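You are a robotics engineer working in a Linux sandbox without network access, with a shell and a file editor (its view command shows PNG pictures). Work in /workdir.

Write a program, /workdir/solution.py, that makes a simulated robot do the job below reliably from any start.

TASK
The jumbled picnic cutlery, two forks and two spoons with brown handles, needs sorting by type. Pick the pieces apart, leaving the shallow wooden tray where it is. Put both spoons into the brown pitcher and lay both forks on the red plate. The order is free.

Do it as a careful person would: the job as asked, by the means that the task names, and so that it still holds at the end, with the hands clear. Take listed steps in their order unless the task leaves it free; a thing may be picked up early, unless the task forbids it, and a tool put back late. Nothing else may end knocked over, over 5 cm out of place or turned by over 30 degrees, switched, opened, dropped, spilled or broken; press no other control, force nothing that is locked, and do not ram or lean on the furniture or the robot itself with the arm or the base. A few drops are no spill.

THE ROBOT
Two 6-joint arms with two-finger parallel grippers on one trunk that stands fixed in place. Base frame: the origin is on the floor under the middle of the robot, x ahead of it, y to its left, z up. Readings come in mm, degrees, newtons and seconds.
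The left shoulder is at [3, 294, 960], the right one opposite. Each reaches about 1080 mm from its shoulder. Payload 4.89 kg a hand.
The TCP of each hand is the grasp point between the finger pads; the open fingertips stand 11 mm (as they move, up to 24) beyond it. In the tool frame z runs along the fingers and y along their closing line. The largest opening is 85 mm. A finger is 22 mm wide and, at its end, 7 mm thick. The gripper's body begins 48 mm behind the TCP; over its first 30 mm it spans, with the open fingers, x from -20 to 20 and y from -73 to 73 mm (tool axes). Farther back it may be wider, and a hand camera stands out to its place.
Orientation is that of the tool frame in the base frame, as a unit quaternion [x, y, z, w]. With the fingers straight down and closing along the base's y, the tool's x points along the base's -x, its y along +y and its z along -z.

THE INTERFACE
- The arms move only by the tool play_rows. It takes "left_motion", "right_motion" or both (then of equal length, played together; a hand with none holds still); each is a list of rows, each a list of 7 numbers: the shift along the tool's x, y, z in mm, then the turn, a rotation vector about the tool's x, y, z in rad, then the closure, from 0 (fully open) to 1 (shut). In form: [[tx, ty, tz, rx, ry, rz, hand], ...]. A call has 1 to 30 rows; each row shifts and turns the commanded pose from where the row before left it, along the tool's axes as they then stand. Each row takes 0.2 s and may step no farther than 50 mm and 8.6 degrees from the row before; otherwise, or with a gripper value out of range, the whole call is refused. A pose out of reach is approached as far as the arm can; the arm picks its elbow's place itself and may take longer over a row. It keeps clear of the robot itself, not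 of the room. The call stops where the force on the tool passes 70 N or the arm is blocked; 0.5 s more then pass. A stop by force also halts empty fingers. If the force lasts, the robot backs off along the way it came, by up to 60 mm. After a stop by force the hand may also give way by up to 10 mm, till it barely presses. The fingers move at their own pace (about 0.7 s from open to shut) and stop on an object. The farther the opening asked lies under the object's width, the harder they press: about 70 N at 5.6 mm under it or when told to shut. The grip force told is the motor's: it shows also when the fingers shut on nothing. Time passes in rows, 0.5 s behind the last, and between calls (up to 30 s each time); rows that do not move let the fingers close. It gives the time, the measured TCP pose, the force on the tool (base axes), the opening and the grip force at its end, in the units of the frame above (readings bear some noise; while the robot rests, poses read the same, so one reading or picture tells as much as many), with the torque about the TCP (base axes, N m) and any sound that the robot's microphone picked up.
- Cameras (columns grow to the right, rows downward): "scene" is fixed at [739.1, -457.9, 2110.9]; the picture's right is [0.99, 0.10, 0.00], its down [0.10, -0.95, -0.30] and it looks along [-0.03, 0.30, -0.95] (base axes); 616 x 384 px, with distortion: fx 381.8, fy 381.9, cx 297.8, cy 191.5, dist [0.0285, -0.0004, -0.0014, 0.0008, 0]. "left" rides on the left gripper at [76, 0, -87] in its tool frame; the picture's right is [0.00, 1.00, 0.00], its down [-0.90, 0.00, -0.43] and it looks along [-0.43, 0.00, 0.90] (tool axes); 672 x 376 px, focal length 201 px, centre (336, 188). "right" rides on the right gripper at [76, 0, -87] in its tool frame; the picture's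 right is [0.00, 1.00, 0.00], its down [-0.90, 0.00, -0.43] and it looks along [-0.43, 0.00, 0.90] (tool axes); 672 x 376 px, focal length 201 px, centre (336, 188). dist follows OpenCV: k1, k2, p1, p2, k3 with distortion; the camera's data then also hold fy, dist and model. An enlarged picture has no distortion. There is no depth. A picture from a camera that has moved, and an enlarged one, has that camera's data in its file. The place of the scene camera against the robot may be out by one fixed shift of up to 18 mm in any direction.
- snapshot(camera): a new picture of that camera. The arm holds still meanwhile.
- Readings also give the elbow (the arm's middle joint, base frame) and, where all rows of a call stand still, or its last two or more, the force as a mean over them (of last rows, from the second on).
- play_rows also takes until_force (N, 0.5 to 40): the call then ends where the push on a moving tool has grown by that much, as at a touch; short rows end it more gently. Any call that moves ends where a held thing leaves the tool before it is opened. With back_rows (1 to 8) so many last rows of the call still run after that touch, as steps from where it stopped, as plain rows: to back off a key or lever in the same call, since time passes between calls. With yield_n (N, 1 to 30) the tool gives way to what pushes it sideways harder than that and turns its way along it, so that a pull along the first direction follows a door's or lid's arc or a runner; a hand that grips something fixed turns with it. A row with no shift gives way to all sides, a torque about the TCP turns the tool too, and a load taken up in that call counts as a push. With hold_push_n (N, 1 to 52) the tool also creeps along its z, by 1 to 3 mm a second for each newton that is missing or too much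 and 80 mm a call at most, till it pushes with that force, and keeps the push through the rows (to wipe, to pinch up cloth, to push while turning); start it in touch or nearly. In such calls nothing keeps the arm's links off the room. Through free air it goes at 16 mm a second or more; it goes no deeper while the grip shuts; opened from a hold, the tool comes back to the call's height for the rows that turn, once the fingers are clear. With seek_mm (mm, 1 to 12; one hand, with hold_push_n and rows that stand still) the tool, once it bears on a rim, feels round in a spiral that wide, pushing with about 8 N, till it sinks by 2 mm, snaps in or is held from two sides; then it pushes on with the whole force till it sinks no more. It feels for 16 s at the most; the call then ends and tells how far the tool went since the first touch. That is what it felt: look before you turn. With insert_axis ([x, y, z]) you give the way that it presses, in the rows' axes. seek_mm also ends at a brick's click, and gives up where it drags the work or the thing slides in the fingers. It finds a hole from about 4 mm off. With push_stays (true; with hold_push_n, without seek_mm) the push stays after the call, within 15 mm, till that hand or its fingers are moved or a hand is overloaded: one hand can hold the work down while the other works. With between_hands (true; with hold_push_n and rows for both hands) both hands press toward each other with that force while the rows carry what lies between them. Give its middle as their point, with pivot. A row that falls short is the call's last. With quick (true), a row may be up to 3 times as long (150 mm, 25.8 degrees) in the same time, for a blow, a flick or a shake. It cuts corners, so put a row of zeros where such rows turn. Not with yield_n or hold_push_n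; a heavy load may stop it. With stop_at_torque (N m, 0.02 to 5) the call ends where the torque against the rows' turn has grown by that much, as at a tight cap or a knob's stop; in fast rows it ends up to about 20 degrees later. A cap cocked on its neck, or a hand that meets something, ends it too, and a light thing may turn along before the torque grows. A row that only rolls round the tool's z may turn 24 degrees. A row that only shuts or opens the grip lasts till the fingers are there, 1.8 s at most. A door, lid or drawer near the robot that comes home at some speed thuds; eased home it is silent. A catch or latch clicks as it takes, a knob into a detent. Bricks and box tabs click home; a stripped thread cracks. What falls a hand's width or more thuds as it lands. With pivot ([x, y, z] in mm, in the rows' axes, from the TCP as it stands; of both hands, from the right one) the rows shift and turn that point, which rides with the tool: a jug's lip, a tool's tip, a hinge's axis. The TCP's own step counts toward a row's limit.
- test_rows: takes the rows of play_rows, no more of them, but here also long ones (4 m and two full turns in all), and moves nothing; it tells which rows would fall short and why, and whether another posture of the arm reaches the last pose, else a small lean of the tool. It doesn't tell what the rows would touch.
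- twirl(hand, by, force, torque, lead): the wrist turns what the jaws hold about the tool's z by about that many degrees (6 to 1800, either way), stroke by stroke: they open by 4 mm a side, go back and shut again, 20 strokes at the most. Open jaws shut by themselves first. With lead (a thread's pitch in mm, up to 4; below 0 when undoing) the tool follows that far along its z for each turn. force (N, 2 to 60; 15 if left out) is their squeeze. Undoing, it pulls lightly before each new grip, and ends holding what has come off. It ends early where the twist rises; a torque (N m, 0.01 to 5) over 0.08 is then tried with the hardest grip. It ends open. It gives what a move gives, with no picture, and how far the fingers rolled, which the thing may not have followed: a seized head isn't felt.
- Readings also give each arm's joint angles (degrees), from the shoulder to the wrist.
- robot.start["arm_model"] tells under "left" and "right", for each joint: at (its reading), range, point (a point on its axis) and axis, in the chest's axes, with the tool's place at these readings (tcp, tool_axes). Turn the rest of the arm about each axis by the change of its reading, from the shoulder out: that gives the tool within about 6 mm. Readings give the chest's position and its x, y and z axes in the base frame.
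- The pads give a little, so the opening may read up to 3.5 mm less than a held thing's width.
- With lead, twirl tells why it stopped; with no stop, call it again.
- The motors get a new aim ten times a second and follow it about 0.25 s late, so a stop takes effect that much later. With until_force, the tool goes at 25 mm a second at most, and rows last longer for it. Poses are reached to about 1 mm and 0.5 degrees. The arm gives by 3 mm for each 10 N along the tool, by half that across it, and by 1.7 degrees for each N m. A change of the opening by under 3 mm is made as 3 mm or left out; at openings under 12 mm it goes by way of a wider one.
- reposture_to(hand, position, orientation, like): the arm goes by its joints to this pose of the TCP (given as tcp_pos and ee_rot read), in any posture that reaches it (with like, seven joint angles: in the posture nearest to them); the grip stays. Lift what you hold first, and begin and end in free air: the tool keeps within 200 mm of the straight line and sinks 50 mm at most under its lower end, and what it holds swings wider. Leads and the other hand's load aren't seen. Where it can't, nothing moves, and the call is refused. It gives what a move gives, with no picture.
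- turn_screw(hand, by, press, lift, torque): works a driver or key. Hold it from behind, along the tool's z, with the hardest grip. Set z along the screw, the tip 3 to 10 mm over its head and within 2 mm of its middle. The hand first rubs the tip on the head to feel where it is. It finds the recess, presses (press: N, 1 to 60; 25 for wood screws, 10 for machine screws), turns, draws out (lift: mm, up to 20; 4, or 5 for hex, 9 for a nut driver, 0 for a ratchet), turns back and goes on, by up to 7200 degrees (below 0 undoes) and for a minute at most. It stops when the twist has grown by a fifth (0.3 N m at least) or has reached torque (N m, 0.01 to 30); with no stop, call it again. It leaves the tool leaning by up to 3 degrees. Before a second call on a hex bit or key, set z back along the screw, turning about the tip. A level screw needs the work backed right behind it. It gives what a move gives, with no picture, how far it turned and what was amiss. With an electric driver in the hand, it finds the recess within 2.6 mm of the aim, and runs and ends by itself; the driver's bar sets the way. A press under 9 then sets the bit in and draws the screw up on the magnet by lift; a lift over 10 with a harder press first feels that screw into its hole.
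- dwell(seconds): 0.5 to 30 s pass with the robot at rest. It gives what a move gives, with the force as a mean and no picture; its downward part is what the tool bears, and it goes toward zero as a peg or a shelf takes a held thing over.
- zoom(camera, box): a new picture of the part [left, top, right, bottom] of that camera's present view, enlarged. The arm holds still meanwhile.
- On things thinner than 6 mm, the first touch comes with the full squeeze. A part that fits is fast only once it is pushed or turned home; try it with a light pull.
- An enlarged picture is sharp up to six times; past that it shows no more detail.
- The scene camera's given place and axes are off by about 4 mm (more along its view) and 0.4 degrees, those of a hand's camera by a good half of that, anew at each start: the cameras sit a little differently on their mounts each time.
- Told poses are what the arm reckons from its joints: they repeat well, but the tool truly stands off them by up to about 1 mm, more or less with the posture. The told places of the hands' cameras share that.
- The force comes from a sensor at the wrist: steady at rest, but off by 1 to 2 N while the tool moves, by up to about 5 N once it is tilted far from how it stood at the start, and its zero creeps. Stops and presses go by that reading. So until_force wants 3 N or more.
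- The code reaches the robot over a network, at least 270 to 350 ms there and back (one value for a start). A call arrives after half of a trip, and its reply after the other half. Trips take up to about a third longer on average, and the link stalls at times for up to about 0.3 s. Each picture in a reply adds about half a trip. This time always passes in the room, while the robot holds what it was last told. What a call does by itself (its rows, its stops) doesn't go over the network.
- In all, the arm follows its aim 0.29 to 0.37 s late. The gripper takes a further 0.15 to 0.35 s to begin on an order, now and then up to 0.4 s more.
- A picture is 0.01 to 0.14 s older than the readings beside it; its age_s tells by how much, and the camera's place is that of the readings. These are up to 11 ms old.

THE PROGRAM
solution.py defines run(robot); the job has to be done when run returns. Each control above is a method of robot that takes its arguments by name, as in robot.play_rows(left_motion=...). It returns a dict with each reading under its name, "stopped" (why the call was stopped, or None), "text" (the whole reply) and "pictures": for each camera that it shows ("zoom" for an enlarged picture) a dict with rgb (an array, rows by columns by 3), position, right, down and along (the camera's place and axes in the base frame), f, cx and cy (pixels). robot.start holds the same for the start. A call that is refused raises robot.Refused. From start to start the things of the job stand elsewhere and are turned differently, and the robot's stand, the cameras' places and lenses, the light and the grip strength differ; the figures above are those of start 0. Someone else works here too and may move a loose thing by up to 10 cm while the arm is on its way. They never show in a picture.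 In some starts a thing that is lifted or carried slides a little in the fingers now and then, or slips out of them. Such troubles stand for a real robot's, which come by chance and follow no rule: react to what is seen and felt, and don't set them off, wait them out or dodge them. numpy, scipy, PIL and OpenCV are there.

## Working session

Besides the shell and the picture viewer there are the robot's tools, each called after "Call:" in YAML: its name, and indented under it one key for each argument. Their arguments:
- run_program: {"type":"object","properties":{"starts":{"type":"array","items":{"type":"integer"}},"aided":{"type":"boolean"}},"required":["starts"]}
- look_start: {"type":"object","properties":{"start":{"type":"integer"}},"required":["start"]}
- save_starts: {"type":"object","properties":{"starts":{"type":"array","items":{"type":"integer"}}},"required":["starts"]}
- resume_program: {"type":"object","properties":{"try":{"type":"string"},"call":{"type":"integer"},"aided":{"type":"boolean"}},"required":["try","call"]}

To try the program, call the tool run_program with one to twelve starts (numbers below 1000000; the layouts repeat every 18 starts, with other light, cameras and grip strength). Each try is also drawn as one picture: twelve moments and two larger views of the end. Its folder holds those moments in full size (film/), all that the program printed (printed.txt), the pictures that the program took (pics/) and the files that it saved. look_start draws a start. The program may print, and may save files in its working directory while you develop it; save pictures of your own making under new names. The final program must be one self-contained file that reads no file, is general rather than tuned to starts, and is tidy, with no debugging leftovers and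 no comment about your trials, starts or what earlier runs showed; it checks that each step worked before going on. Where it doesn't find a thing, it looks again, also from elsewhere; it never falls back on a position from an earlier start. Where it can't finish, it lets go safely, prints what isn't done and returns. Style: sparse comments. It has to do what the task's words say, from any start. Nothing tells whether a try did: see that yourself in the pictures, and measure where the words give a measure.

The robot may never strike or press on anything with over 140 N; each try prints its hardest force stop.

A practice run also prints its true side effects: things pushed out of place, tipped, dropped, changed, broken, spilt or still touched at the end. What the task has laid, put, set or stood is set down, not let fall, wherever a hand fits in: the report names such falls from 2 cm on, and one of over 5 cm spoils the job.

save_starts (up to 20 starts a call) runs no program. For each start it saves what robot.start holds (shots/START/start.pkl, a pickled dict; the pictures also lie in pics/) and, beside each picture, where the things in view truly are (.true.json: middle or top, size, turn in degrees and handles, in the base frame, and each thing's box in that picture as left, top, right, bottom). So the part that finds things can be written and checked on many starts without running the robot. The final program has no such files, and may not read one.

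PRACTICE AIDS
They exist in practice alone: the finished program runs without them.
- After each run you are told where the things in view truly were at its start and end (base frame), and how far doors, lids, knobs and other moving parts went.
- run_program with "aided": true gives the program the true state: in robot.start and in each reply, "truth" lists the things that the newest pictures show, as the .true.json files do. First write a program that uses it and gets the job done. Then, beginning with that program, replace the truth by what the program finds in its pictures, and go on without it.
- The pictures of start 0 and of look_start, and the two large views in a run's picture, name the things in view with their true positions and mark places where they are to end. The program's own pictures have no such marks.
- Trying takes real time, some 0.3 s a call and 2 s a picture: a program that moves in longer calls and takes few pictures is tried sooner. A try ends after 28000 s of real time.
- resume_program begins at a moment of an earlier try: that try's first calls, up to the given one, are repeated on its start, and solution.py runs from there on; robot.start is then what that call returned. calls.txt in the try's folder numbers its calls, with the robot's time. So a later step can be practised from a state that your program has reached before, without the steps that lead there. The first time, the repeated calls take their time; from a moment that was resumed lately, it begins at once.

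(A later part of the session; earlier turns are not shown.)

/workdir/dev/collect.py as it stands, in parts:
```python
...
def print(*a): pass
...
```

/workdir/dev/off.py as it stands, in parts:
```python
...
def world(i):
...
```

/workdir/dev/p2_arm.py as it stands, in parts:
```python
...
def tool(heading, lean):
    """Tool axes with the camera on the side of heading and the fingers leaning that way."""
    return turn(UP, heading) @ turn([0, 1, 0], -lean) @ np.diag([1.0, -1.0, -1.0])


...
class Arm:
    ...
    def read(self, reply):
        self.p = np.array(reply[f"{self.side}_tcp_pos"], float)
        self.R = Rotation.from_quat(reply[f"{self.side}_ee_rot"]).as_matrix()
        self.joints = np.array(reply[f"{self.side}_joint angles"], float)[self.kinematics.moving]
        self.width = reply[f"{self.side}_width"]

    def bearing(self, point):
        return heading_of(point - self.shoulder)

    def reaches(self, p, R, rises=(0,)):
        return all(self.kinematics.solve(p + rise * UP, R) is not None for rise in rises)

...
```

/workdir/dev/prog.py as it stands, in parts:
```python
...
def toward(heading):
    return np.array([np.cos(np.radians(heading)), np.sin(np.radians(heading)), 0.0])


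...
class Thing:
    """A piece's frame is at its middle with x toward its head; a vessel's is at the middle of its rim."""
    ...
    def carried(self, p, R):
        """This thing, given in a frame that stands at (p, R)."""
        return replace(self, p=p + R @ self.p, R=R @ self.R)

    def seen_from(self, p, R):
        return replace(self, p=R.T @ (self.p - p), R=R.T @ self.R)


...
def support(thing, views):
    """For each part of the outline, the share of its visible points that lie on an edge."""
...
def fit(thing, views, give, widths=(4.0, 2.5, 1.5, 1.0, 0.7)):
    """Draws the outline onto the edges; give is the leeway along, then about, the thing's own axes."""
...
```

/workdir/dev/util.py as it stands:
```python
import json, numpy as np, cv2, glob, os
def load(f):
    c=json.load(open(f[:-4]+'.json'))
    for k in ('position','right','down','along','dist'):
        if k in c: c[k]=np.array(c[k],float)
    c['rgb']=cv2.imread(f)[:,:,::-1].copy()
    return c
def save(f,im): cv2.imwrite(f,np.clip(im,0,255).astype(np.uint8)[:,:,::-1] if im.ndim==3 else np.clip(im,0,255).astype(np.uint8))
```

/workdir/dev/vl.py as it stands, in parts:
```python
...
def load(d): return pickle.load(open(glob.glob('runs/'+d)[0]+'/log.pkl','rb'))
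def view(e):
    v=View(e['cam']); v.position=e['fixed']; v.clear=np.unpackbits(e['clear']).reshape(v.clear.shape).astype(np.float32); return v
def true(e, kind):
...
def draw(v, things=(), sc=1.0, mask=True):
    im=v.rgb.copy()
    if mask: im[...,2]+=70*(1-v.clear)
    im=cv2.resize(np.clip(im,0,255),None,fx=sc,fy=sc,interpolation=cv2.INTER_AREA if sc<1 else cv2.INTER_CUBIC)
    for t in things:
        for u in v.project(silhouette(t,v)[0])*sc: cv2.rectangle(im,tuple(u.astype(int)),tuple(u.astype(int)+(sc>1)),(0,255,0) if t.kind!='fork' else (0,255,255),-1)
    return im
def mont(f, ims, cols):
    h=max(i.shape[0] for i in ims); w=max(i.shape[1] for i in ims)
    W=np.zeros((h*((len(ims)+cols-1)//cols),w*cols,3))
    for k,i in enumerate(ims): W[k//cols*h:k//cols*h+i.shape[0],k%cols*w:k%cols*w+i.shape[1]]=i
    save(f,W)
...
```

```bash
cd /workdir/dev && cat p3_task.py
```

```text
# ---------------------------------------------------------------- what is known of the counter


class Scene:
    def __init__(self):
        self.counter = 0.0
        self.vessels = {}
        self.pieces = []

    def note_vessel(self, vessel):
        self.vessels[vessel.kind] = vessel
        if vessel.kind == "tray":
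            self.counter = vessel.p[2] - RIM_HEIGHT["tray"]

    def note_pieces(self, found, middle, half):
        """The pieces found in a region replace those known there."""
        elsewhere = [piece for piece in self.pieces if np.any(np.abs(piece.p - middle)[:2] > half)
                     and not any(same_place(new, piece) for new in found)]
        self.pieces = found + elsewhere

    def others(self, piece):
        return [other for other in self.pieces if other is not piece]

    def outside_tray(self, points):
        return beyond(*(np.abs(self.vessels["tray"].local(points)[:, :2]) - TRAY_HALF).T)

    def gap_below(self, points):
        """How far the points can sink until one meets the counter, the tray's floor or the plate."""
        ground = np.zeros(len(points))
        if self.vessels:
            ground = np.interp(plan_distance(points, self.vessels["plate"].p), *PLATE_PROFILE)
            ground[self.outside_tray(points) < 0] = TRAY_FLOOR
        return float((points[:, 2] - self.counter - ground).min())

    def clearance(self, points, pieces):
        """How far the points keep from the tray's walls, the pitcher and these pieces, or from under them."""
        distances = [np.full(len(points), np.inf)]
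        if self.vessels:
            tray, pitcher = self.vessels["tray"], self.vessels["pitcher"]
            off_wall = np.abs(self.outside_tray(points) + TRAY_WALL / 2) - TRAY_WALL / 2
            distances.append(beyond(off_wall, points[:, 2] - tray.p[2] - 1))
            distances.append(beyond(plan_distance(points, pitcher.p) - PITCHER_BELLY, points[:, 2] - pitcher.p[2]))
        for piece in pieces:
            ahead, aside, _ = ((points - piece.p) @ turn(UP, piece.heading)).T
            over_axis = points[:, 2] - piece.along(ahead)[:, 2]
            for start, end, wide, high in sections(piece.kind):
                off_side = beyond(np.abs(ahead - (start + end) / 2) - (end - start) / 2, np.abs(aside) - wide)
                distances.append(beyond(off_side, over_axis - high))
        return float(np.min(distances))

    def room(self, points):
        return min(self.gap_below(points), self.clearance(points, self.pieces))

    def is_covered(self, piece):
        """Whether another piece lies across this one."""
        reach = np.linspace(-HALF_LENGTH, HALF_LENGTH, 40)
        for other in self.others(piece):
            mine, theirs = piece.along(reach)[:, None], other.along(reach)[None]
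            close = plan_distance(mine, theirs) < 8
            if close.any() and (theirs - mine)[..., 2][close].mean() > 1:
                return True
        return False

    def lies_on_plate(self, piece):
        ends = piece.along(np.array([-HALF_LENGTH, HALF_LENGTH]))
        within = plan_distance(ends, self.vessels["plate"].p).max() < PLATE_RADIUS - 6
        return within and piece.p[2] < self.counter + 30

    def laid_forks(self):
        return [piece for piece in self.pieces
                if piece.kind == "fork" and piece.score > 0.65 and self.lies_on_plate(piece)]


# ---------------------------------------------------------------- the job

# Lean and the camera's side (0 toward the head) make a style; along lists the places on the handle to try.
Style = namedtuple("Style", "lean side along")
Grasp = namedtuple("Grasp", "arm style p R opening room cost")

GOALS = {"spoon": "pitcher", "fork": "plate"}
END_STYLES = [Style(lean, 0, (-68, -76, -60)) for lean in (45, 39)]
MIDDLE_STYLES = [Style(lean, side, (-28, -18, -40, -54, -68, -80))
                 for lean, side in ((25, 0), (38, 0), (12, 0), (-12, 180), (-24, 180), (0, 0), (-12, 0), (-24, 0),
                                    (12, 180), (25, 180))]
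PITCHER_SPOTS = ((4, 16), (6, -32), (6, 32), (24, -18), (24, 18))
LOOKOUT_SHIFTS = ((0, 0, 0), (60, 110, 0), (-40, -110, 30))
HOVER = 25.0
ROUNDS = 40


class Job:
    def __init__(self, robot):
        self.robot = robot
        self.arms = [Arm(robot, "left"), Arm(robot, "right")]
        self.busy = list(self.arms)
        self.scene = Scene()
        self.surveys = self.searches = self.setbacks = 0
        self.needs_survey = True
        self.spoons_lifted = self.spoons_inside = 0
        self.chance = np.random.default_rng(0)

    # ------------------------------------------------------------ moving

    def travel(self, arm, p, R):
        """Goes up as far as needed, over, and down."""
        turning = arm.turning(p, R)
        for level in min(arm.p[2], p[2]) + np.arange(0, 450, 20):
            start, end = (np.r_[point[:2], max(point[2], level)] for point in (arm.p, p))
            course = list(zip(np.linspace(start, end, len(turning)), turning))
            if all(self.scene.room(arm.body(*pose)) > 25 for pose in course):
                arm.follow([*course, (p, R)])
                return
        raise Trouble("there is no free way")

    def park(self, arm):
        self.travel(arm, np.array([450.0, 480 * arm.outward, 1300]), tool(180, -20))
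        self.busy.remove(arm)

    def work_with(self, arm):
        for other in [other for other in self.busy if other is not arm]:
            self.park(other)
        self.busy = [arm]
        if not arm.load:
            arm.opening = FULL_OPENING

    def nearest_arms(self, point):
        return sorted(self.arms, key=lambda arm: plan_distance(arm.shoulder, point) - 250 * (self.busy == [arm]))

    def arms_for(self, kind):
        goal = self.scene.vessels[GOALS[kind]]
        return sorted(self.arms, key=lambda arm: plan_distance(arm.shoulder, goal.p))

    def back_off(self):
        for arm in self.busy:
            arm.load, load = None, arm.load
            arm.play(np.zeros((3, 6)))
            if load and arm.width > HELD_WIDTHS[0]:
                arm.load = load
            if self.scene.room(arm.body(arm.p, arm.R)) < 50:
                arm.shift(60 * UP, stride=15)

    # ------------------------------------------------------------ looking

    def survey(self):
        """Finds the tray, the plate and the pitcher from high up, each time from another place."""
        shift = LOOKOUT_SHIFTS[self.surveys % len(LOOKOUT_SHIFTS)]
        self.surveys += 1
        order = self.busy + [arm for arm in self.arms if arm not in self.busy]
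        self.busy = list(order)
        for arm in order:
            arm.opening = 0 if arm.load else FULL_OPENING
            self.travel(arm, np.add([650.0, 200 * arm.outward, 1330], shift), tool(180 - 10 * arm.outward, -28))
        views = [arm.look_around() for arm in self.arms]
        middle, half = np.array([870.0, 0, 900]), (350, 550)
        middle[2] = busiest_level(views, middle, half)
        found = {kind: find_vessel(kind, views, middle + height * UP, half, np.arange(-35, 10, 7))
                 for kind, height in RIM_HEIGHT.items()}
        for kind in found:
            if found[kind] is None:
                raise Trouble(f"the {kind} is not to be seen")
        for vessel in found.values():
            self.scene.note_vessel(vessel)
        self.needs_survey = False

    def refind(self, kind, views):
        """Finds a vessel again, and returns how far it is from where it was."""
        old = self.scene.vessels[kind]
        middle = np.r_[old.p[:2], self.scene.counter + RIM_HEIGHT[kind]]
        new = find_vessel(kind, views, middle, (125, 125))
        if new is None:
            self.needs_survey = True
            raise Trouble(f"the {kind} is not where it was")
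        self.scene.note_vessel(new)
        return plan_distance(new.p, old.p)

    def viewpoints(self, point, distances, slants, aim, spread):
        """An arm and its poses for seeing the point from above, aim degrees off the fingers' direction."""
        for slant, distance, arm, swing in product(slants, distances, self.nearest_arms(point), (28, -28)):
            heading = arm.bearing(point) + swing * arm.outward
            R = tool(heading, slant + aim)
            p = point - distance * tool(heading, slant)[:, 2] - R @ arm.camera_place()
            places = [p + aside * R[:, 1] for aside in spread]
            if all(arm.reaches(p, R) and self.scene.room(arm.body(p, R, FULL_OPENING)) > 25 for p in places):
                return arm, places, R
        raise Trouble("there is no place to look from")

    def inspect(self, kind):
        """Looks at the tray or the plate from two places, and notes the pieces on and beside it."""
        middle = self.scene.vessels[kind].p
        arm, places, R = self.viewpoints(middle, (330, 400), (20, 30, 40), 12, (-50, 50))
        self.work_with(arm)
        views = []
        for p in places:
            self.travel(arm, p, R)
            views.append(arm.look_at(rings(middle, [185])[0]))
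        if self.refind(kind, views) > 40:
            raise Trouble(f"the {kind} has been moved")
        middle, half = np.r_[middle[:2], self.scene.counter + 20], (150, 150)
        self.scene.note_pieces(find_pieces(views, middle, half), middle, half)

    def count_spoons(self):
        pitcher = self.scene.vessels["pitcher"]
        arm, (p,), R = self.viewpoints(pitcher.p, (230,), (5, 10, 15), 36, (0,))
        self.work_with(arm)
        self.travel(arm, p, R)
        view = arm.look_at(rings(pitcher.p, [110])[0])
        if self.refind("pitcher", [view]) > 25:
            raise Trouble("the pitcher has been moved")
        self.spoons_inside = min(count_handles(view, self.scene.vessels["pitcher"]), self.spoons_lifted)

    def search(self):
        """Goes over the whole counter round the vessels for pieces."""
        self.searches += 1
        self.survey()
        places = np.array([vessel.p for vessel in self.scene.vessels.values()])
        low, high = places.min(0) - 80, places.max(0) + 80
        xs, ys = (np.linspace(a, b, int((b - a) / 260) + 2) for a, b in zip(low[:2], high[:2]))
        for middle in lattice(xs, ys, [self.scene.counter + 16]):
            views = [arm.look_at(rings(middle, [230])[0]) for arm in self.arms]
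            found = [piece for piece in find_pieces(views, middle, (135, 135))
                     if not any(same_place(known, piece) for known in self.scene.pieces)]
            self.scene.pieces += found

    # ------------------------------------------------------------ planning

    def grasp_in_style(self, arm, piece, style):
        """The grip on the handle that leaves the fingers the most room, with a liking for deep, wide grips."""
        R = tool(piece.heading + style.side, style.lean)
        corner = R @ [-11 * np.sign(style.lean), 0, finger_reach(25)]
        others, options = self.scene.others(piece), []
        for opening, aside in ((30, 0), (26, 0), (26, 2), (26, -2), (23, 0), (23, 1.5), (23, -1.5)):
            hand = hand_points(opening) @ R.T
            for (rank, along), depth in product(enumerate(style.along), (9, 6.5, 4.5, 3)):
                p = piece.along(along) - depth * UP + aside * R[:, 1] - corner
                if depth > 4.5 and self.scene.gap_below(p + hand) < 1:
                    continue
                room = self.scene.clearance(p + hand, others)
                cost = 0.25 * rank + 0.08 * (30 - opening) + 0.2 * abs(aside) + 0.25 * max(7 - depth, 0) - 0.02 * depth
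                cost += (depth < 4) - min(room, 3.5) + self.chance.uniform(0, 0.3 * self.setbacks)
                options.append(Grasp(arm, style, p, R, opening, room, cost))
        return min(options, key=lambda grasp: grasp.cost)

    def choose_grasp(self, piece):
        """A grasp from which the piece can go to its place, else one from which it can be laid better."""
        direct = END_STYLES if piece.kind == "spoon" else MIDDLE_STYLES
        for styles, to_goal in ((direct, True), (MIDDLE_STYLES, False)):
            for arm, style in product(self.arms_for(piece.kind), styles):
                R = tool(piece.heading + style.side, style.lean)
                if not arm.reaches(piece.along(style.along[0]), R, rises=(0, 110)):
                    continue
                grasp = self.grasp_in_style(arm, piece, style)
                load = piece.seen_from(grasp.p, grasp.R)
                poses = self.goal_poses(arm, load) if to_goal else self.tray_poses(arm, load, piece)
                if grasp.room > 0.5 and next(poses, None):
                    return grasp
        return None

    def goal_poses(self, arm, load):
        return self.pitcher_poses(arm, load) if load.kind == "spoon" else self.plate_poses(arm, load)

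    def pitcher_poses(self, arm, load):
        """Tool poses at which the held spoon stands on the pitcher's floor, with the hand still outside."""
        pitcher, tip = self.scene.vessels["pitcher"], load.along(HALF_LENGTH)
        droop = np.degrees(np.arctan2(load.R[0, 0], load.R[2, 0]))
        sunk = PITCHER_DEPTH - np.linalg.norm(tip)
        if not (28 < droop < 58 and sunk < 22):
            return
        spots = np.roll(PITCHER_SPOTS, -self.spoons_inside - self.setbacks, axis=0)
        for (ahead, aside), lean, swing in product(spots, (droop + 3, droop + 9), (7, 20, -6)):
            heading = arm.bearing(pitcher.p) + swing * arm.outward
            R = tool(heading + 180, -np.clip(lean, 42, 51))
            p = pitcher.p + turn(UP, heading) @ [ahead + max(sunk - 6, 0), aside, -PITCHER_DEPTH] - R @ tip
            if arm.reaches(p, R, rises=(0, PITCHER_DEPTH + HOVER)):
                yield p, R

    def resting_poses(self, arm, load, places, pieces):
        """Tool poses at which the held piece lies free at these places (middle, heading)."""
        points = np.vstack([hand_points(30), piece_points(load)])
        for middle, heading in places:
            R = turn(UP, heading) @ load.R.T
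            p = middle - R @ load.p
            p = p - self.scene.gap_below(p + points @ R.T) * UP
            if self.scene.clearance(p + points @ R.T, pieces) > 5 and arm.reaches(p, R, rises=(0, 70)):
                yield p, R

    def plate_poses(self, arm, load):
        plate = self.scene.vessels["plate"]
        headings = [fork.heading for fork in self.scene.laid_forks()]
        headings += [arm.bearing(plate.p) + swing * arm.outward for swing in (25, 45, -25, 0, 205, 180, 155)]
        places = ((plate.p + aside * arm.outward * toward(heading + 90), heading)
                  for heading, aside in product(headings, (22, -22, 34, -34, 0, 46, -46)))
        return self.resting_poses(arm, load, places, self.scene.pieces)

    def tray_poses(self, arm, load, piece=None):
        """Places in the tray, those first from which the arm nearest to its goal takes the piece most easily."""
        tray, taker = self.scene.vessels["tray"], self.arms_for(load.kind)[0]
        easiest = taker.bearing(tray.p) + 30 * taker.outward
        headings = sorted(tray.heading + np.arange(0, 360, 10), key=lambda heading: abs(wrapped(heading - easiest)))
        places = ((tray.p + tray.R @ [ahead, aside, 0], heading)
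                  for heading, aside, ahead in product(headings, (0, 25, -25, 50, -50), (0, 25, -25)))
        return self.resting_poses(arm, load, places, self.scene.others(piece))

    # ------------------------------------------------------------ handling

    def measure(self, piece, views):
        """The piece as close views show it, with its neighbours and the tray brought up to date."""
        give = [8, 8, 8, 10, 6, 6]
        seen = best_first(fit(replace(piece, kind=kind), views, give) for kind in HEAD_HALF_WIDTH)[0]
        self.scene.pieces.remove(piece)
        if seen.kind != piece.kind or min(seen.score, rating(seen, views[-1:])) < 0.55:
            raise Trouble(f"the {piece.kind} is not where it was")
        self.scene.pieces = [seen] + [fit(other, views, [2, 2, 2, 2, 1, 1], (2, 1.5, 1)) for other in self.scene.pieces]
        if self.scene.outside_tray(seen.p[None])[0] < 0:
            self.scene.note_vessel(fit(self.scene.vessels["tray"], views, [3, 3, 3, 0, 0, 0.5], (2.5, 1.5, 1, 0.7)))
        return seen

    def pick(self, piece, grasp):
        arm = grasp.arm
        self.work_with(arm)
        sides = (grasp.p + 100 * UP + aside * grasp.R[:, 1] for aside in (50, -50, 0))
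        sides = sorted(sides, key=lambda p: -min(self.scene.room(arm.body(p, grasp.R, FULL_OPENING)), 40))
        self.travel(arm, next((p for p in sides if arm.reaches(p, grasp.R)), sides[-1]), grasp.R)
        surroundings = np.vstack(piece_solids(piece, margin=25))
        views = [arm.look_at(surroundings)]
        if fit(piece, views, [5, 5, 2, 10, 3, 4]).score < 0.5:
            self.scene.pieces.remove(piece)
            raise Trouble(f"the {piece.kind} is not where it was")
        arm.open_to(grasp.opening)
        self.travel(arm, grasp.p + (HOVER + 5) * UP, grasp.R)
        piece = self.measure(piece, [*views, arm.look_at(surroundings)])
        grasp = self.grasp_in_style(arm, piece, grasp.style)
        if grasp.room < -0.5:
            raise Trouble(f"there is no room for the fingers beside the {piece.kind}")
        arm.opening = grasp.opening
        arm.follow([(grasp.p + (HOVER - 5) * UP, grasp.R)] * 3)
        if arm.follow([(grasp.p, grasp.R)], stride=3, until_force=4):
            if arm.p[2] > grasp.p[2] + 5:
                raise Trouble(f"the fingers met something beside the {piece.kind}")
            arm.shift(UP)
        arm.open_to(0)
        if not HELD_WIDTHS[0] < arm.width < HELD_WIDTHS[1]:
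            arm.open_to(max(grasp.opening, arm.width + 8))
            raise Trouble(f"the fingers did not close on the {piece.kind}'s handle")
        self.scene.pieces.remove(piece)
        self.spoons_lifted += piece.kind == "spoon"
        arm.take(piece)
        arm.shift(70 * UP, stride=15)

    def drag(self, piece):
        """Slides a piece that is hemmed in toward more room, with the shut fingertips on its handle."""
        others = self.scene.others(piece)
        shifts = (25 * toward(piece.heading + angle) for angle in range(0, 360, 45))
        shift = max(shifts, key=lambda shift: self.scene.clearance(piece_points(piece) + shift, others)
                    + self.scene.clearance(piece_solids(piece, margin=12)[0] + shift, others))
        for lean, side, arm in product((20, 35, 0, -20), (0, 180), self.nearest_arms(piece.p)):
            R = tool(piece.heading + side, lean)
            p = piece.along(-35) + HANDLE_HALF_HEIGHT * UP - R @ [-11 * np.sign(lean), 0, finger_reach(0)]
            if arm.reaches(p, R, rises=(0, 60)) and self.scene.clearance(arm.body(p, R, 0), others) > 0:
                self.work_with(arm)
                arm.open_to(0)
                self.travel(arm, p + HOVER * UP, R)
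                if arm.shift(-(HOVER + 6) * UP, stride=3, until_force=3):
                    arm.shift(shift, stride=3, hold_push_n=5)
                arm.shift(60 * UP, stride=15)
                return
        raise Trouble(f"the {piece.kind} is out of reach")

    def let_go(self, arm):
        arm.load = None
        arm.open_to(29, pause=3)

    def put_in_pitcher(self, arm):
        p, R = next(self.pitcher_poses(arm, arm.load))
        entry = (PITCHER_DEPTH + HOVER) * UP
        self.travel(arm, p + entry - 130 * toward(heading_of(R[:, 2])), R)
        arm.check_load()
        self.refind("pitcher", [arm.look_around()])
        p, R = next(self.pitcher_poses(arm, arm.load), (None, None))
        if p is None:
            raise Trouble("the spoon can't be brought into the pitcher as it is held")
        arm.follow([(p + entry, R)])
        blocked = (arm.follow([(p + 110 * UP, R)], stride=8, until_force=3)
                   or self.refind("pitcher", [arm.look_around()]) > 12
                   or arm.follow([(p + 30 * UP, R)], stride=8, until_force=3))
        touched = blocked or arm.follow([(p - 15 * UP, R)], stride=2.5, until_force=3)
        if blocked or not touched or arm.p[2] > p[2] + 14:
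            arm.follow([(p + entry, R)], stride=15)
            raise Trouble("the spoon did not reach the pitcher's floor")
        self.let_go(arm)
        arm.shift(40 * UP - 25 * R[:, 2], stride=10)
        arm.shift(60 * UP - 60 * R[:, 2])

    def set_down(self, arm, p, R):
        """Lowers the held piece until it touches, which has to be about where it is meant to."""
        arm.follow([(p + HOVER * UP, R)], stride=8, until_force=3)
        touched = arm.p[2] > p[2] + HOVER + 5 or arm.follow([(p - 15 * UP, R)], stride=2.5, until_force=3)
        if not touched or arm.p[2] > p[2] + 9:
            raise Trouble(f"the {arm.load.kind} did not come to rest")

    def lay_on_plate(self, arm):
        for _ in range(4):
            p, R = next(self.plate_poses(arm, arm.load), (None, None))
            if p is None:
                break
            self.travel(arm, p + 70 * UP, R)
            arm.check_load()
            had_forks = self.scene.laid_forks()
            moved = self.refind("plate", [arm.look_around()])
            if moved > 12 and had_forks:
                self.inspect("plate")
            p, R = next(self.plate_poses(arm, arm.load), (None, None))
            if moved < 12 and p is not None and plan_distance(p, arm.p) < 25 and angle_between(R, arm.R) < 15:
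                arm.follow([(p + 60 * UP, R)])
                self.set_down(arm, p, R)
                if self.refind("plate", [arm.look_around()]) > 15:
                    raise Trouble("the plate has been moved")
                self.let_go(arm)
                arm.shift(60 * UP, stride=15)
                return
        raise Trouble("there is no place for the fork on the plate")

    def lay_in_tray(self, arm):
        p, R = next(self.tray_poses(arm, arm.load), (None, None))
        if p is None:
            raise Trouble(f"there is no place for the {arm.load.kind} in the tray")
        self.travel(arm, p + 60 * UP, R)
        self.set_down(arm, p, R)
        self.let_go(arm)
        arm.shift(60 * UP, stride=15)

    def deliver(self, arm):
        self.work_with(arm)
        arm.check_load()
        if self.setbacks > 6 or not next(self.goal_poses(arm, arm.load), None):
            self.lay_in_tray(arm)
        elif arm.load.kind == "spoon":
            self.put_in_pitcher(arm)
            self.count_spoons()
        else:
            self.lay_on_plate(arm)
            self.inspect("plate")
        self.setbacks = 0

    # ------------------------------------------------------------ sorting

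    def lacking(self):
        return {"spoon": 2 - self.spoons_inside, "fork": 2 - len(self.scene.laid_forks())}

    def loose_pieces(self):
        """Pieces that are not in their place, the uppermost first."""
        laid, lacking = self.scene.laid_forks(), self.lacking()
        loose = [piece for piece in self.scene.pieces
                 if piece not in laid and (lacking[piece.kind] > 0 or piece.score > 0.85)]
        return sorted(loose, key=lambda piece: (piece.score < 0.7, self.scene.is_covered(piece),
                                                piece.kind == "fork", -piece.score))

    def step(self):
        """Does the next thing, and returns whether there may be more to do."""
        if self.needs_survey:
            self.survey()
        for arm in self.arms:
            if arm.load:
                self.deliver(arm)
                return True
        self.inspect("tray")
        if not self.loose_pieces() and max(self.lacking().values()) > 0:
            self.count_spoons()
            self.inspect("plate")
            if not self.loose_pieces() and max(self.lacking().values()) > 0 and self.searches < 6:
                self.search()
                if not self.loose_pieces():
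                    return True
        loose = self.loose_pieces()
        for piece in loose:
            grasp = None if piece is not loose[0] and self.scene.is_covered(piece) else self.choose_grasp(piece)
            if grasp:
                self.pick(piece, grasp)
                return True
        if loose:
            self.drag(loose[0])
        return bool(loose)

    def put_down(self, arm):
        """Gets rid of a held piece: in the tray if it can, else on what lies below."""
        try:
            self.work_with(arm)
            self.lay_in_tray(arm)
        except (Trouble, self.robot.Refused):
            arm.shift(-(self.scene.gap_below(arm.body(arm.p, arm.R)) + 15) * UP, stride=4, until_force=3)
            self.let_go(arm)
            arm.shift(80 * UP, stride=15)

    def attempt(self, action, *arguments):
        try:
            return action(*arguments)
        except (Trouble, self.robot.Refused) as trouble:
            print(f"Setback: {trouble}.")
            self.setbacks += 1
            if action != self.back_off:
                self.attempt(self.back_off)
            return True

    def sort(self):
        for _ in range(ROUNDS):
            if not self.attempt(self.step):
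                break
        for arm in self.arms:
            if arm.load:
                self.attempt(self.put_down, arm)
        for arm in list(self.busy):
            self.attempt(self.park, arm)
        lacking = self.lacking()
        for kind, place in (("spoon", "in the pitcher"), ("fork", "on the plate")):
            if lacking[kind] > 0:
                print(f"Not done: {lacking[kind]} of the two {kind}s not seen {place}.")
        if max(lacking.values()) <= 0:
            print("Both spoons are in the pitcher and both forks lie on the plate.")


def run(robot):
    Job(robot).sort()
```

```bash
cd /workdir/dev && cat harness.py vl.py off.py t14.py; ls ../runs
```

```text
# ======== development harness ========
import pickle, time as _time, traceback as _tb
_OUT = open('out.txt', 'w'); _LOG = []; _STATE = dict(depth=0, truth=None, tag='', time=0)
np.set_printoptions(suppress=True, precision=1, linewidth=200)
def say(*a): print('  '*_STATE['depth'] + ' '.join(map(str, a)), file=_OUT, flush=True)
def _s(x):
    if isinstance(x, Thing):
        s = '%s%s h%.1f p%.1f r%.0f s%.2f' % (x.kind, np.round(x.p, 1), x.heading, -np.degrees(np.arcsin(np.clip(x.R[2, 0], -1, 1))), np.degrees(np.arcsin(np.clip(x.R[2, 1], -1, 1))), x.score)
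        T = [t for t in _STATE['truth'] or [] if x.kind in t['name'] and x.kind in ('spoon', 'fork', 'plate') and np.linalg.norm(x.p) > 400]
        if T: s += ' err%s' % np.round(min((x.p - t['centre'] for t in T), key=np.linalg.norm))
        return s
    if isinstance(x, Arm): return x.side
    if isinstance(x, Grasp): return 'Grasp(%s lean%s side%s p%s open%s room%.1f)' % (x.arm.side, x.style.lean, x.style.side, np.round(x.p), x.opening, x.room)
    if isinstance(x, View): return 'V'
    if isinstance(x, (list, tuple)): return '[' + '; '.join(map(_s, x)) + ']'
    if isinstance(x, np.ndarray): return str(np.round(x)) if x.ndim == 1 else 'M'
    if isinstance(x, float): return '%.1f' % x
    return str(x)
def _wrap(owner, name, post=None):
    f = owner[name] if isinstance(owner, dict) else getattr(owner, name)
    def g(*a, **k):
        shown = a if isinstance(owner, dict) else a[1:]
        if post is None: say('>', name, *map(_s, shown), 't=%.0f' % _STATE['time'])
        _STATE['depth'] += post is None; old = _STATE['tag']
        if post is None: _STATE['tag'] = name
        try: r = f(*a, **k)
        except Exception as e:
            say('!!', name, repr(e)); raise
        finally: _STATE['depth'] -= post is None; _STATE['tag'] = old
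        if post: say('=', name, post(a, r))
        return r
    if isinstance(owner, dict): owner[name] = g
    else: setattr(owner, name, g)
for n in 'survey inspect count_spoons search pick drag put_in_pitcher lay_on_plate lay_in_tray put_down back_off park'.split(): _wrap(Job, n)
_wrap(Job, 'measure', lambda a, r: _s(r) + ' last %s counter %.1f' % (np.round(100*support(r, a[2][-1:])), a[0].scene.counter))
_wrap(Job, 'choose_grasp', lambda a, r: _s(r))
_wrap(Job, 'let_go', lambda a, r: '')
_wrap(Arm, 'check_load', lambda a, r: '%s %s droop %.1f s%.2f w%s' % (a[0].side, np.round(a[0].load.p, 1), np.degrees(np.arctan2(a[0].load.R[0, 0], a[0].load.R[2, 0])), a[0].load.score, a[0].width))
_wrap(globals(), 'find_vessel', lambda a, r: a[0] + ' ' + _s(r))
_wrap(globals(), 'find_pieces', lambda a, r: _s(r))
_wrap(globals(), 'count_handles', lambda a, r: r)
_follow = Arm.follow
def follow(self, poses, stride=45.0, **o):
    try: r = _follow(self, poses, stride, **o)
    except Trouble as e:
        say('!! follow', self.side, 'to', _s(poses[-1][0]), 'at', _s(self.p), 'q', _s(self.joints), e, '|', _STATE.get('stopped')); raise
    if o and (r or stride < 4): say('~ follow', o, r, 'off', np.round(self.p - poses[-1][0], 1), 'F', _STATE['rep'][self.side + '_force'])
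    return r
Arm.follow = follow
_view_of = Arm.view_of
def view_of(self, picture, hide_load=True):
    v = _view_of(self, picture, hide_load)
    _LOG.append(dict(tag=_STATE['tag'], side=self.side, cam={k: picture[k] for k in ('rgb', 'position', 'right', 'down', 'along', 'f', 'cx', 'cy')}, fixed=v.position, clear=np.packbits(v.clear > .5), truth=_STATE['truth'], p=self.p, R=self.R, width=self.width, load=self.load and (self.load.kind, self.load.p, self.load.R), errors=list(self.mount_errors)))
    say('# pic', len(_LOG) - 1, 'call', _STATE['calls'])
    return v
Arm.view_of = view_of
class _Robot:
    def __init__(s, r): s.r = r; s.start = r.start; s.Refused = r.Refused; _STATE['calls'] = 0
    def __getattr__(s, n):
        def f(**k):
            rep = getattr(s.r, n)(**k); _STATE['calls'] += 1; _STATE['rep'] = rep
            if rep.get('pictures'): _STATE['truth'] = rep.get('truth')
            _STATE['time'] = rep.get('time', _STATE['time']); _STATE['stopped'] = rep.get('stopped')
            if rep.get('stopped') and 'until_force' not in k: say('STOPPED', rep['stopped'])
            if 'sound' in str(list(rep)) : say('SOUND', {k: v for k, v in rep.items() if 'sound' in k})
            return rep
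        return f
def run(robot):
    try: (scenario if 'scenario' in globals() else lambda r: Job(r).sort())(_Robot(robot))
    except Exception: say(_tb.format_exc()); raise
    finally:
        say('END t=%.0f cpu=%.0f' % (_STATE['time'], _time.process_time())); pickle.dump(_LOG, open('log.pkl', 'wb'))
import sys, pickle, glob, time, re; sys.path.insert(0,'dev')
from prog import *
import prog
from util import save
np.set_printoptions(suppress=True, precision=2, linewidth=200)
def load(d): return pickle.load(open(glob.glob('runs/'+d)[0]+'/log.pkl','rb'))
def view(e):
    v=View(e['cam']); v.position=e['fixed']; v.clear=np.unpackbits(e['clear']).reshape(v.clear.shape).astype(np.float32); return v
def true(e, kind):
    out=[]
    for t in e['truth'] or []:
        if kind not in t['name']: continue
        p=np.array(t['centre']); R=turn(UP,t['yaw'])
        if kind in('spoon','fork'): R=R@turn([0,1,0],t['tilt'])
        if kind=='pitcher': p=p-32*toward(t['yaw']); p[2]=t['foot_top_z'][0]+185
        if kind=='plate': p[2]=t['foot_top_z'][0]+18
        out.append(Thing(kind,p,R))
    return out
def draw(v, things=(), sc=1.0, mask=True):
    im=v.rgb.copy()
    if mask: im[...,2]+=70*(1-v.clear)
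    im=cv2.resize(np.clip(im,0,255),None,fx=sc,fy=sc,interpolation=cv2.INTER_AREA if sc<1 else cv2.INTER_CUBIC)
    for t in things:
        for u in v.project(silhouette(t,v)[0])*sc: cv2.rectangle(im,tuple(u.astype(int)),tuple(u.astype(int)+(sc>1)),(0,255,0) if t.kind!='fork' else (0,255,255),-1)
    return im
def mont(f, ims, cols):
    h=max(i.shape[0] for i in ims); w=max(i.shape[1] for i in ims)
    W=np.zeros((h*((len(ims)+cols-1)//cols),w*cols,3))
    for k,i in enumerate(ims): W[k//cols*h:k//cols*h+i.shape[0],k%cols*w:k%cols*w+i.shape[1]]=i
    save(f,W)
def pitch(t): return -np.degrees(np.arcsin(t.R[2,0]))
import sys,pickle,json,time,glob; sys.path.insert(0,'dev')
from prog import *
np.set_printoptions(suppress=True, precision=1, linewidth=200)
class Fake:
    Refused=RuntimeError
    def __init__(s,i): s.start=pickle.load(open(f'shots/{i}/start.pkl','rb'))
def world(i):
    job=Job(Fake(i)); T={}
    for f in glob.glob(f'shots/{i}/pics/*.true.json')+glob.glob(f'shots/{i}/*.true.json'):
        d=json.load(open(f)); d=d if isinstance(d,list) else d.get('things',d)
        for t in d:
            if 'centre' in t: T[(t['name'],tuple(t['centre']))]=t
    T=list(T.values()); sc=job.scene
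    for t in T:
        p=np.array(t['centre'],float)
        if t['name'] in('spoon','fork'): sc.pieces.append(Thing(t['name'],p,turn(UP,t['yaw'])@turn([0,1,0],t['tilt']),.9))
        if 'pitcher' in t['name']: p=p-32*toward(t['yaw']); z=t['foot_top_z'][0]; p[2]=z+185; sc.note_vessel(Thing('pitcher',p,np.eye(3)))
        if 'plate' in t['name']: p[2]=t['foot_top_z'][0]+18; sc.note_vessel(Thing('plate',p,np.eye(3)))
    fk=[p for p in sc.pieces if p.kind=='fork']
    sc.note_vessel(Thing('tray',np.r_[(fk[0].p+fk[1].p)[:2]/2,z+28],fk[0].R))
    return job
exec(open('dev/off.py').read())
for i in range(18):
    job=world(i); sc=job.scene; t0=time.time(); out=[i,sc.vessels['tray'].p]
    for k,a in (('tray',((330,400),(20,30,40),12,(-50,50))),('plate',((330,400),(20,30,40),12,(-50,50))),('pitcher',((230,),(5,10,15),36,(0,)))):
        for b in (job.arms if k=='tray' else job.arms[:1]):
            job.busy=[b]
            try: arm,ps,R=job.viewpoints(sc.vessels[k].p,*a); out.append('%s%s%.0f'%(k[:2],arm.side[0],np.degrees(np.arcsin(R[2,0]))))
            except Trouble: out.append(k+' NONE')
    while sc.pieces:
        p=job.loose_pieces()[0]; g=job.choose_grasp(p)
        if g:
            l=p.seen_from(g.p,g.R); ok=next(job.goal_poses(g.arm,l),None)
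            out.append('| %s %s L%d s%.0f z%.1f o%d r%.1f %s'%(p.kind[0],g.arm.side[0],g.style.lean,p.local(g.p+g.R@[-11,0,23.6])[0],(g.p+g.R@[-11,0,23.6]-p.along(p.local(g.p)[0]))[2],g.opening,g.room,'' if ok else 'RELAY'))
        else: out.append('| NONE')
        sc.pieces.remove(p)
    print(*out,'%.1fs'%(time.time()-t0))
002_start0
003_start4
004_start4
005_start0
005_start1
005_start14
005_start15
005_start16
005_start17
005_start2
005_start3
005_start5
005_start6
005_start7
005_start8
006_start0
006_start17
007_start1
007_start11
007_start14
007_start15
007_start16
007_start2
007_start3
007_start6
007_start7
007_start9
008_start2
```

```bash
cd /workdir && cat runs/008_start2/out.txt | cut -c1-330
```

```text
> survey t=0
  # pic 0 call 3
  # pic 1 call 4
  = find_vessel tray tray[750.3 -19.5 909.9] h0.6 p-0.0 r0 s0.78
  = find_vessel plate plate[ 897.4 -268.8  904.3] h0.0 p-0.0 r0 s0.96 err[ 3. -1.  4.]
  = find_vessel pitcher pitcher[ 903.2  208.  1073.6] h-0.0 p0.0 r-0 s0.96
> inspect tray t=6
  > park left t=6
  # pic 2 call 7
  # pic 3 call 9
  = find_vessel tray tray[753.8 -18.8 906.2] h1.9 p-0.0 r0 s0.85
  = find_pieces [spoon[747.4 -53.7 913.6] h27.6 p3.3 r4 s0.92 err[-2.  1. -1.]; spoon[744.5  16.1 913.2] h26.7 p3.2 r3 s0.76 err[-1.  2. -2.]; fork[744.2  16.1 904.3] h2.4 p1.1 r1 s0.76 err[-2.  1.  0.]; fork[747.3 -54.  901.9] h2.7 p0.1 r1 s0.67 err[-1.  1. -2.]]
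= choose_grasp Grasp(left lean45 side0 p[679. -89. 936.] open30 room3.9)
> pick spoon[747.4 -53.7 913.6] h27.6 p3.3 r4 s0.92 err[-2.  1. -1.] Grasp(left lean45 side0 p[679. -89. 936.] open30 room3.9) t=22
  > park right t=22
  # pic 4 call 14
  # pic 5 call 17
  = measure spoon[750.  -55.4 915. ] h27.4 p4.2 r1 s0.81 err[ 1. -0. -0.] last [96. 98. 97. 64.] counter 876.4
  ~ follow {'until_force': 4} False off [-0.2  0.1  0.4] F [0.0, 1.7, 1.4]
# pic 6 call 23
= check_load left [38.   0.  68.4] droop 40.2 s0.89 w17.9
> put_in_pitcher left t=58
  # pic 7 call 27
  = check_load left [25.9  0.4 80.2] droop 28.8 s0.98 w17.9
  # pic 8 call 28
  = find_vessel pitcher pitcher[ 913.6  200.  1061.4] h0.0 p-0.0 r-0 s0.93
  # pic 9 call 31
  = find_vessel pitcher pitcher[ 909.3  203.8 1061.4] h0.0 p0.0 r0 s0.68
  ~ follow {'until_force': 3} True off [ 0.6 -0.5 28.2] F [1.2, 1.7, 1.0]
  = let_go 
> count_spoons t=94
  # pic 10 call 38
  = find_vessel pitcher pitcher[ 905.5  207.9 1061.4] h0.0 p-0.0 r0 s0.88
  = count_handles 1
> inspect tray t=102
  # pic 11 call 40
  # pic 12 call 42
  = find_vessel tray tray[755.  -20.3 908.9] h2.2 p0.0 r0 s0.83
  = find_pieces [fork[749.6 -56.6 900. ] h2.9 p-2.3 r2 s0.83 err[ 2. -2. -4.]; spoon[746.7  13.9 912.8] h26.6 p2.8 r2 s0.82 err[ 1. -0. -2.]; fork[746.7  13.9 902.9] h2.4 p0.2 r0 s0.76 err[ 1. -1. -1.]]
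= choose_grasp Grasp(left lean45 side0 p[671. -24. 932.] open26 room3.9)
> pick spoon[746.7  13.9 912.8] h26.6 p2.8 r2 s0.82 err[ 1. -0. -2.] Grasp(left lean45 side0 p[671. -24. 932.] open26 room3.9) t=108
  # pic 13 call 44
  # pic 14 call 47
  = measure spoon[746.6  14.  914.6] h26.8 p4.0 r2 s0.88 err[ 1. -0. -0.] last [96. 99. 96. 86.] counter 887.7
  ~ follow {'until_force': 4} False off [ 0.3 -0.2  0.1] F [-0.4, 1.6, 1.0]
# pic 15 call 53
= check_load left [37.8 -0.1 71.4] droop 41.0 s0.94 w17.9
> put_in_pitcher left t=127
  # pic 16 call 57
  = check_load left [38.2 -0.2 70.7] droop 40.5 s0.85 w17.9
  # pic 17 call 58
  = find_vessel pitcher pitcher[ 898.4  208.3 1072.7] h-0.0 p0.0 r-0 s0.96
  # pic 18 call 61
  = find_vessel pitcher pitcher[ 899.2  208.2 1072.7] h0.0 p-0.0 r-0 s0.97
  ~ follow {'until_force': 3} True off [-0.3  0.4 15.2] F [0.8, 2.1, 1.4]
  = let_go 
> count_spoons t=162
  # pic 19 call 68
  = find_vessel pitcher pitcher[ 900.1  207.6 1072.7] h0.0 p-0.0 r0 s0.98
  = count_handles 2
> inspect tray t=169
  # pic 20 call 70
  # pic 21 call 72
  = find_vessel tray tray[747.6 -21.4 916.9] h2.2 p-0.0 r0 s0.87
  = find_pieces [fork[749.1 -56.5 901.3] h3.0 p-2.0 r-0 s0.83 err[ 1. -2. -3.]; fork[746.3  14.7 900.8] h1.6 p-2.1 r-0 s0.81 err[ 0. -0. -3.]]
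= choose_grasp Grasp(right lean25 side0 p[721. -58. 922.] open30 room27.5)
> pick fork[749.1 -56.5 901.3] h3.0 p-2.0 r-0 s0.83 err[ 1. -2. -3.] Grasp(right lean25 side0 p[721. -58. 922.] open30 room27.5) t=175
  > park left t=175
  # pic 22 call 77
  # pic 23 call 80
  = measure fork[747.2 -53.9 903.3] h1.6 p-0.5 r0 s0.92 err[-1.  1. -1.] last [95. 99. 97. 96.] counter 888.8
  ~ follow {'until_force': 4} False off [-0.4  0.8  0.7] F [0.5, -0.2, -0.4]
# pic 24 call 86
= check_load right [16.1  0.  32.6] droop 65.5 s0.00 w17.9
> lay_on_plate right t=213
  # pic 25 call 89
  = check_load right [16.1  0.  32.6] droop 65.5 s0.00 w17.9
  # pic 26 call 90
  = find_vessel plate plate[ 893.4 -265.9  906.8] h-0.0 p-0.0 r-0 s0.99 err[-1.  2.  7.]
  ~ follow {'until_force': 3} True off [ 0.4 -0.4 12.1] F [0.2, -0.5, -0.8]
  # pic 27 call 94
  = find_vessel plate plate[ 893.5 -266.7  906.8] h-0.0 p0.0 r0 s0.99 err[-0.  2.  7.]
  = let_go 
> inspect plate t=230
  # pic 28 call 98
  # pic 29 call 100
  = find_vessel plate plate[ 892.4 -265.2  905.9] h-0.0 p-0.0 r0 s0.99 err[-2.  4.  6.]
  = find_pieces [fork[ 888.6 -286.6  908.5] h-14.9 p0.5 r-3 s0.89 err[-1.  2. -2.]]
> inspect tray t=236
  # pic 30 call 102
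  # pic 31 call 104
  = find_vessel tray tray[745.4 -18.9 915.8] h2.1 p-0.0 r0 s0.90
  = find_pieces [fork[743.4  17.3 906. ] h0.4 p2.3 r-3 s0.82 err[-3.  2.  2.]]
= choose_grasp Grasp(right lean25 side0 p[715.  17. 927.] open30 room26.5)
> pick fork[743.4  17.3 906. ] h0.4 p2.3 r-3 s0.82 err[-3.  2.  2.] Grasp(right lean25 side0 p[715.  17. 927.] open30 room26.5) t=243
  # pic 32 call 106
  # pic 33 call 109
  = measure fork[744.5  16.1 902.6] h1.8 p-0.7 r-1 s0.91 err[-1.  1. -1.] last [94. 99. 98. 96.] counter 887.7
  ~ follow {'until_force': 4} True off [0.2 0.5 1.3] F [0.5, -0.6, -0.5]
# pic 34 call 116
= check_load right [15.   0.  33.5] droop 65.4 s0.00 w17.9
> lay_on_plate right t=262
  # pic 35 call 119
  = check_load right [15.   0.  33.5] droop 65.4 s0.00 w17.9
  # pic 36 call 120
  = find_vessel plate plate[ 893.5 -266.   905.7] h-0.0 p-0.0 r-0 s0.99 err[-1.  3.  6.]
  ~ follow {'until_force': 3} True off [ 0.1  0.2 17.3] F [0.0, -0.4, 0.5]
  # pic 37 call 124
  = find_vessel plate plate[ 893.7 -266.6  905.7] h0.0 p0.0 r-0 s0.99 err[-0.  2.  6.]
  = let_go 
> inspect plate t=280
  # pic 38 call 128
  # pic 39 call 130
  = find_vessel plate plate[ 892.3 -265.   906.1] h-0.0 p-0.0 r0 s0.99 err[-2.  4.  6.]
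  = find_pieces [fork[ 898.9 -242.9  910.4] h-14.8 p0.8 r3 s0.91 err[-1.  2. -1.]; fork[ 888.4 -286.3  909.2] h-14.9 p0.6 r-3 s0.90 err[-2.  3. -1.]; fork[ 890.4 -277.4  913.6] h-23.6 p1.9 r-9 s0.58 err[ 0. 12.  4.]]
> inspect tray t=285
  # pic 40 call 132
  # pic 41 call 134
  = find_vessel tray tray[745.6 -19.  915.5] h2.1 p-0.0 r0 s0.88
  = find_pieces []
> park right t=292
END t=305 cpu=14
```

```bash
cd /workdir && cat > dev/t20.py <<'EOF'
exec(open('dev/vl.py').read())
L=load('008_start2')
ims=[]
for i in (6,7,24,25,34,35):
    e=L[i]; v=view(e); k,p,R=e['load']; held=Thing(k,p,R).carried(e['p'],e['R'])
    f=fit(held,[v],[4,2,2,0,4,2],(3,2,1.2,0.7))
    print(i,k,v.rgb.shape,support(held,[v]),support(f,[v]),f.seen_from(e['p'],e['R']).p, [t.seen_from(e['p'],e['R']).p for t in true(e,k)])
    ims.append(draw(v,[f],0.6))
mont('tmp.png',ims,3)
EOF
python3 dev/t20.py; cat dev/util.py | head -20
```

```text
6 spoon (376, 672, 3) [0.98 0.96 0.8  0.56] [0.98 0.96 0.86 0.15] [37.97  0.01 71.63] [array([  9.26, -63.91, 139.66]), array([37.15, -0.91, 70.49])]
7 spoon (376, 672, 3) [0.85 0.58 0.31 0.19] [0.9  0.65 0.35 0.67] [36.7   0.44 68.44] [array([ 228.77, -229.44,  270.38]), array([25.45, -0.21, 79.99])]
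24 fork (376, 672, 3) [0.   0.98 0.86 0.96] [0.   0.98 0.87 0.96] [16.73  0.08 32.61] [array([-11.13, -67.2 ,  95.41]), array([17.89,  1.22, 32.14])]
25 fork (376, 672, 3) [0.   0.99 0.84 0.91] [0.   0.99 0.87 0.98] [17.43  0.31 31.62] [array([-216.11, -258.31,   12.51]), array([17.37,  0.65, 32.38])]
34 fork (376, 672, 3) [0.   0.98 0.9  0.92] [0.   0.98 0.91 0.95] [14.14 -0.06 34.54] [array([14.51, -0.05, 37.1 ]), array([111.97, 310.28, 146.88])]
35 fork (376, 672, 3) [0.   0.99 0.76 0.98] [0.   0.99 0.92 0.98] [15.28 -0.21 33.77] [array([14.53,  0.43, 36.85]), array([-12.77,  46.28,  99.31])]
import json, numpy as np, cv2, glob, os
def load(f):
    c=json.load(open(f[:-4]+'.json'))
    for k in ('position','right','down','along','dist'):
        if k in c: c[k]=np.array(c[k],float)
    c['rgb']=cv2.imread(f)[:,:,::-1].copy()
    return c
def save(f,im): cv2.imwrite(f,np.clip(im,0,255).astype(np.uint8)[:,:,::-1] if im.ndim==3 else np.clip(im,0,255).astype(np.uint8))
```

View /workdir/tmp.png

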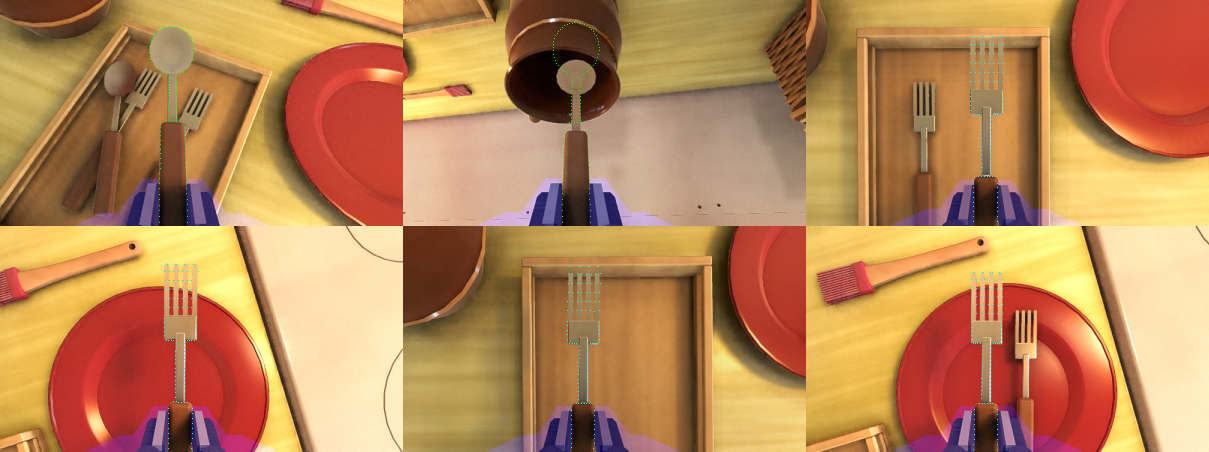

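```bash
cd /workdir && cat > dev/t21.py <<'EOF'
exec(open('dev/off.py').read())
for i in range(18):
    T={}
    for f in glob.glob(f'shots/{i}/pics/*.true.json')+glob.glob(f'shots/{i}/*.true.json'):
        d=json.load(open(f)); d=d if isinstance(d,list) else d.get('things',d)
        for t in d:
            if 'pitcher' in t.get('name',''): T=t
    job=world(i); arm=job.arms[0]; P=job.scene.vessels['pitcher'].p
    ok=[]
    for lean in range(21,60,3):
        h=arm.bearing(P)+7; R=tool(h+180,-lean); p=P-12*toward(h)
        if arm.reaches(p,R,rises=(0,202)): ok.append(lean)
    print(i,P,round(T['yaw']),T['size'],'bearing %.0f'%arm.bearing(P),ok)
print(T)
EOF
python3 dev/t21.py; ls tries 2>/dev/null | tail -3; ls runs/008_start2
```

```text
0 [ 991.6  111.8 1077. ] -43 [242.0, 178.0, 186.0] bearing -18 [51, 54, 57]
1 [ 986.8  293.  1084. ] -41 [242.0, 178.0, 186.0] bearing -8 [42, 45, 48, 51, 54, 57]
2 [ 896.8  207.7 1074. ] -38 [242.0, 178.0, 186.0] bearing -14 [27, 30, 33, 36, 39, 42, 45, 48, 51, 54, 57]
3 [ 897.4  260.3 1077. ] -37 [242.0, 178.0, 186.0] bearing -11 [27, 30, 33, 36, 39, 42, 45, 48, 51, 54, 57]
4 [ 925.8  220.  1069. ] -41 [242.0, 178.0, 186.0] bearing -13 [30, 33, 36, 39, 42, 45, 48, 51, 54, 57]
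5 [ 947.8  173.  1070. ] -41 [242.0, 178.0, 186.0] bearing -16 [39, 42, 45, 48, 51, 54, 57]
6 [ 918.8  146.  1079. ] -41 [242.0, 178.0, 186.0] bearing -18 [36, 39, 42, 45, 48, 51, 54, 57]
7 [ 972.4  245.3 1076. ] -37 [242.0, 178.0, 186.0] bearing -11 [39, 42, 45, 48, 51, 54, 57]
8 [ 941.5  245.9 1077. ] -34 [242.0, 178.0, 186.0] bearing -11 [33, 36, 39, 42, 45, 48, 51, 54, 57]
9 [ 879.8  243.4 1066. ] -35 [242.0, 178.0, 186.0] bearing -12 [21, 24, 27, 30, 33, 36, 39, 42, 45, 48, 51, 54, 57]
10 [ 872.8  236.4 1069. ] -35 [242.0, 178.0, 186.0] bearing -13 [21, 24, 27, 30, 33, 36, 39, 42, 45, 48, 51, 54, 57]
11 [ 884.5  332.9 1076. ] -34 [242.0, 178.0, 186.0] bearing -6 [21, 24, 27, 30, 33, 36, 39, 42, 45, 48, 51, 54, 57]
12 [ 955.8  219.  1072. ] -41 [242.0, 178.0, 186.0] bearing -13 [36, 39, 42, 45, 48, 51, 54, 57]
13 [ 997.4  259.3 1084. ] -37 [242.0, 178.0, 186.0] bearing -10 [45, 48, 51, 54, 57]
14 [ 870.5  316.9 1068. ] -34 [242.0, 178.0, 186.0] bearing -7 [21, 24, 27, 30, 33, 36, 39, 42, 45, 48, 51, 54, 57]
15 [ 984.4  247.6 1066. ] -45 [242.0, 178.0, 186.0] bearing -11 [42, 45, 48, 51, 54, 57]
16 [ 880.8  301.4 1070. ] -35 [242.0, 178.0, 186.0] bearing -8 [21, 24, 27, 30, 33, 36, 39, 42, 45, 48, 51, 54, 57]
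17 [1037.5  258.9 1074. ] -34 [242.0, 178.0, 186.0] bearing -9 [54, 57]
{'name': 'brown pitcher', 'centre': [1064.0, 241.0, 982.0], 'size': [242.0, 178.0, 186.0], 'yaw': -34.0, 'tilt': 0, 'foot_top_z': [889.0, 1075.0], 'box': [345, 306, 401, 343]}
calls.txt
film
film.png
log.pkl
out.txt
pics
printed.txt
solution.py
```

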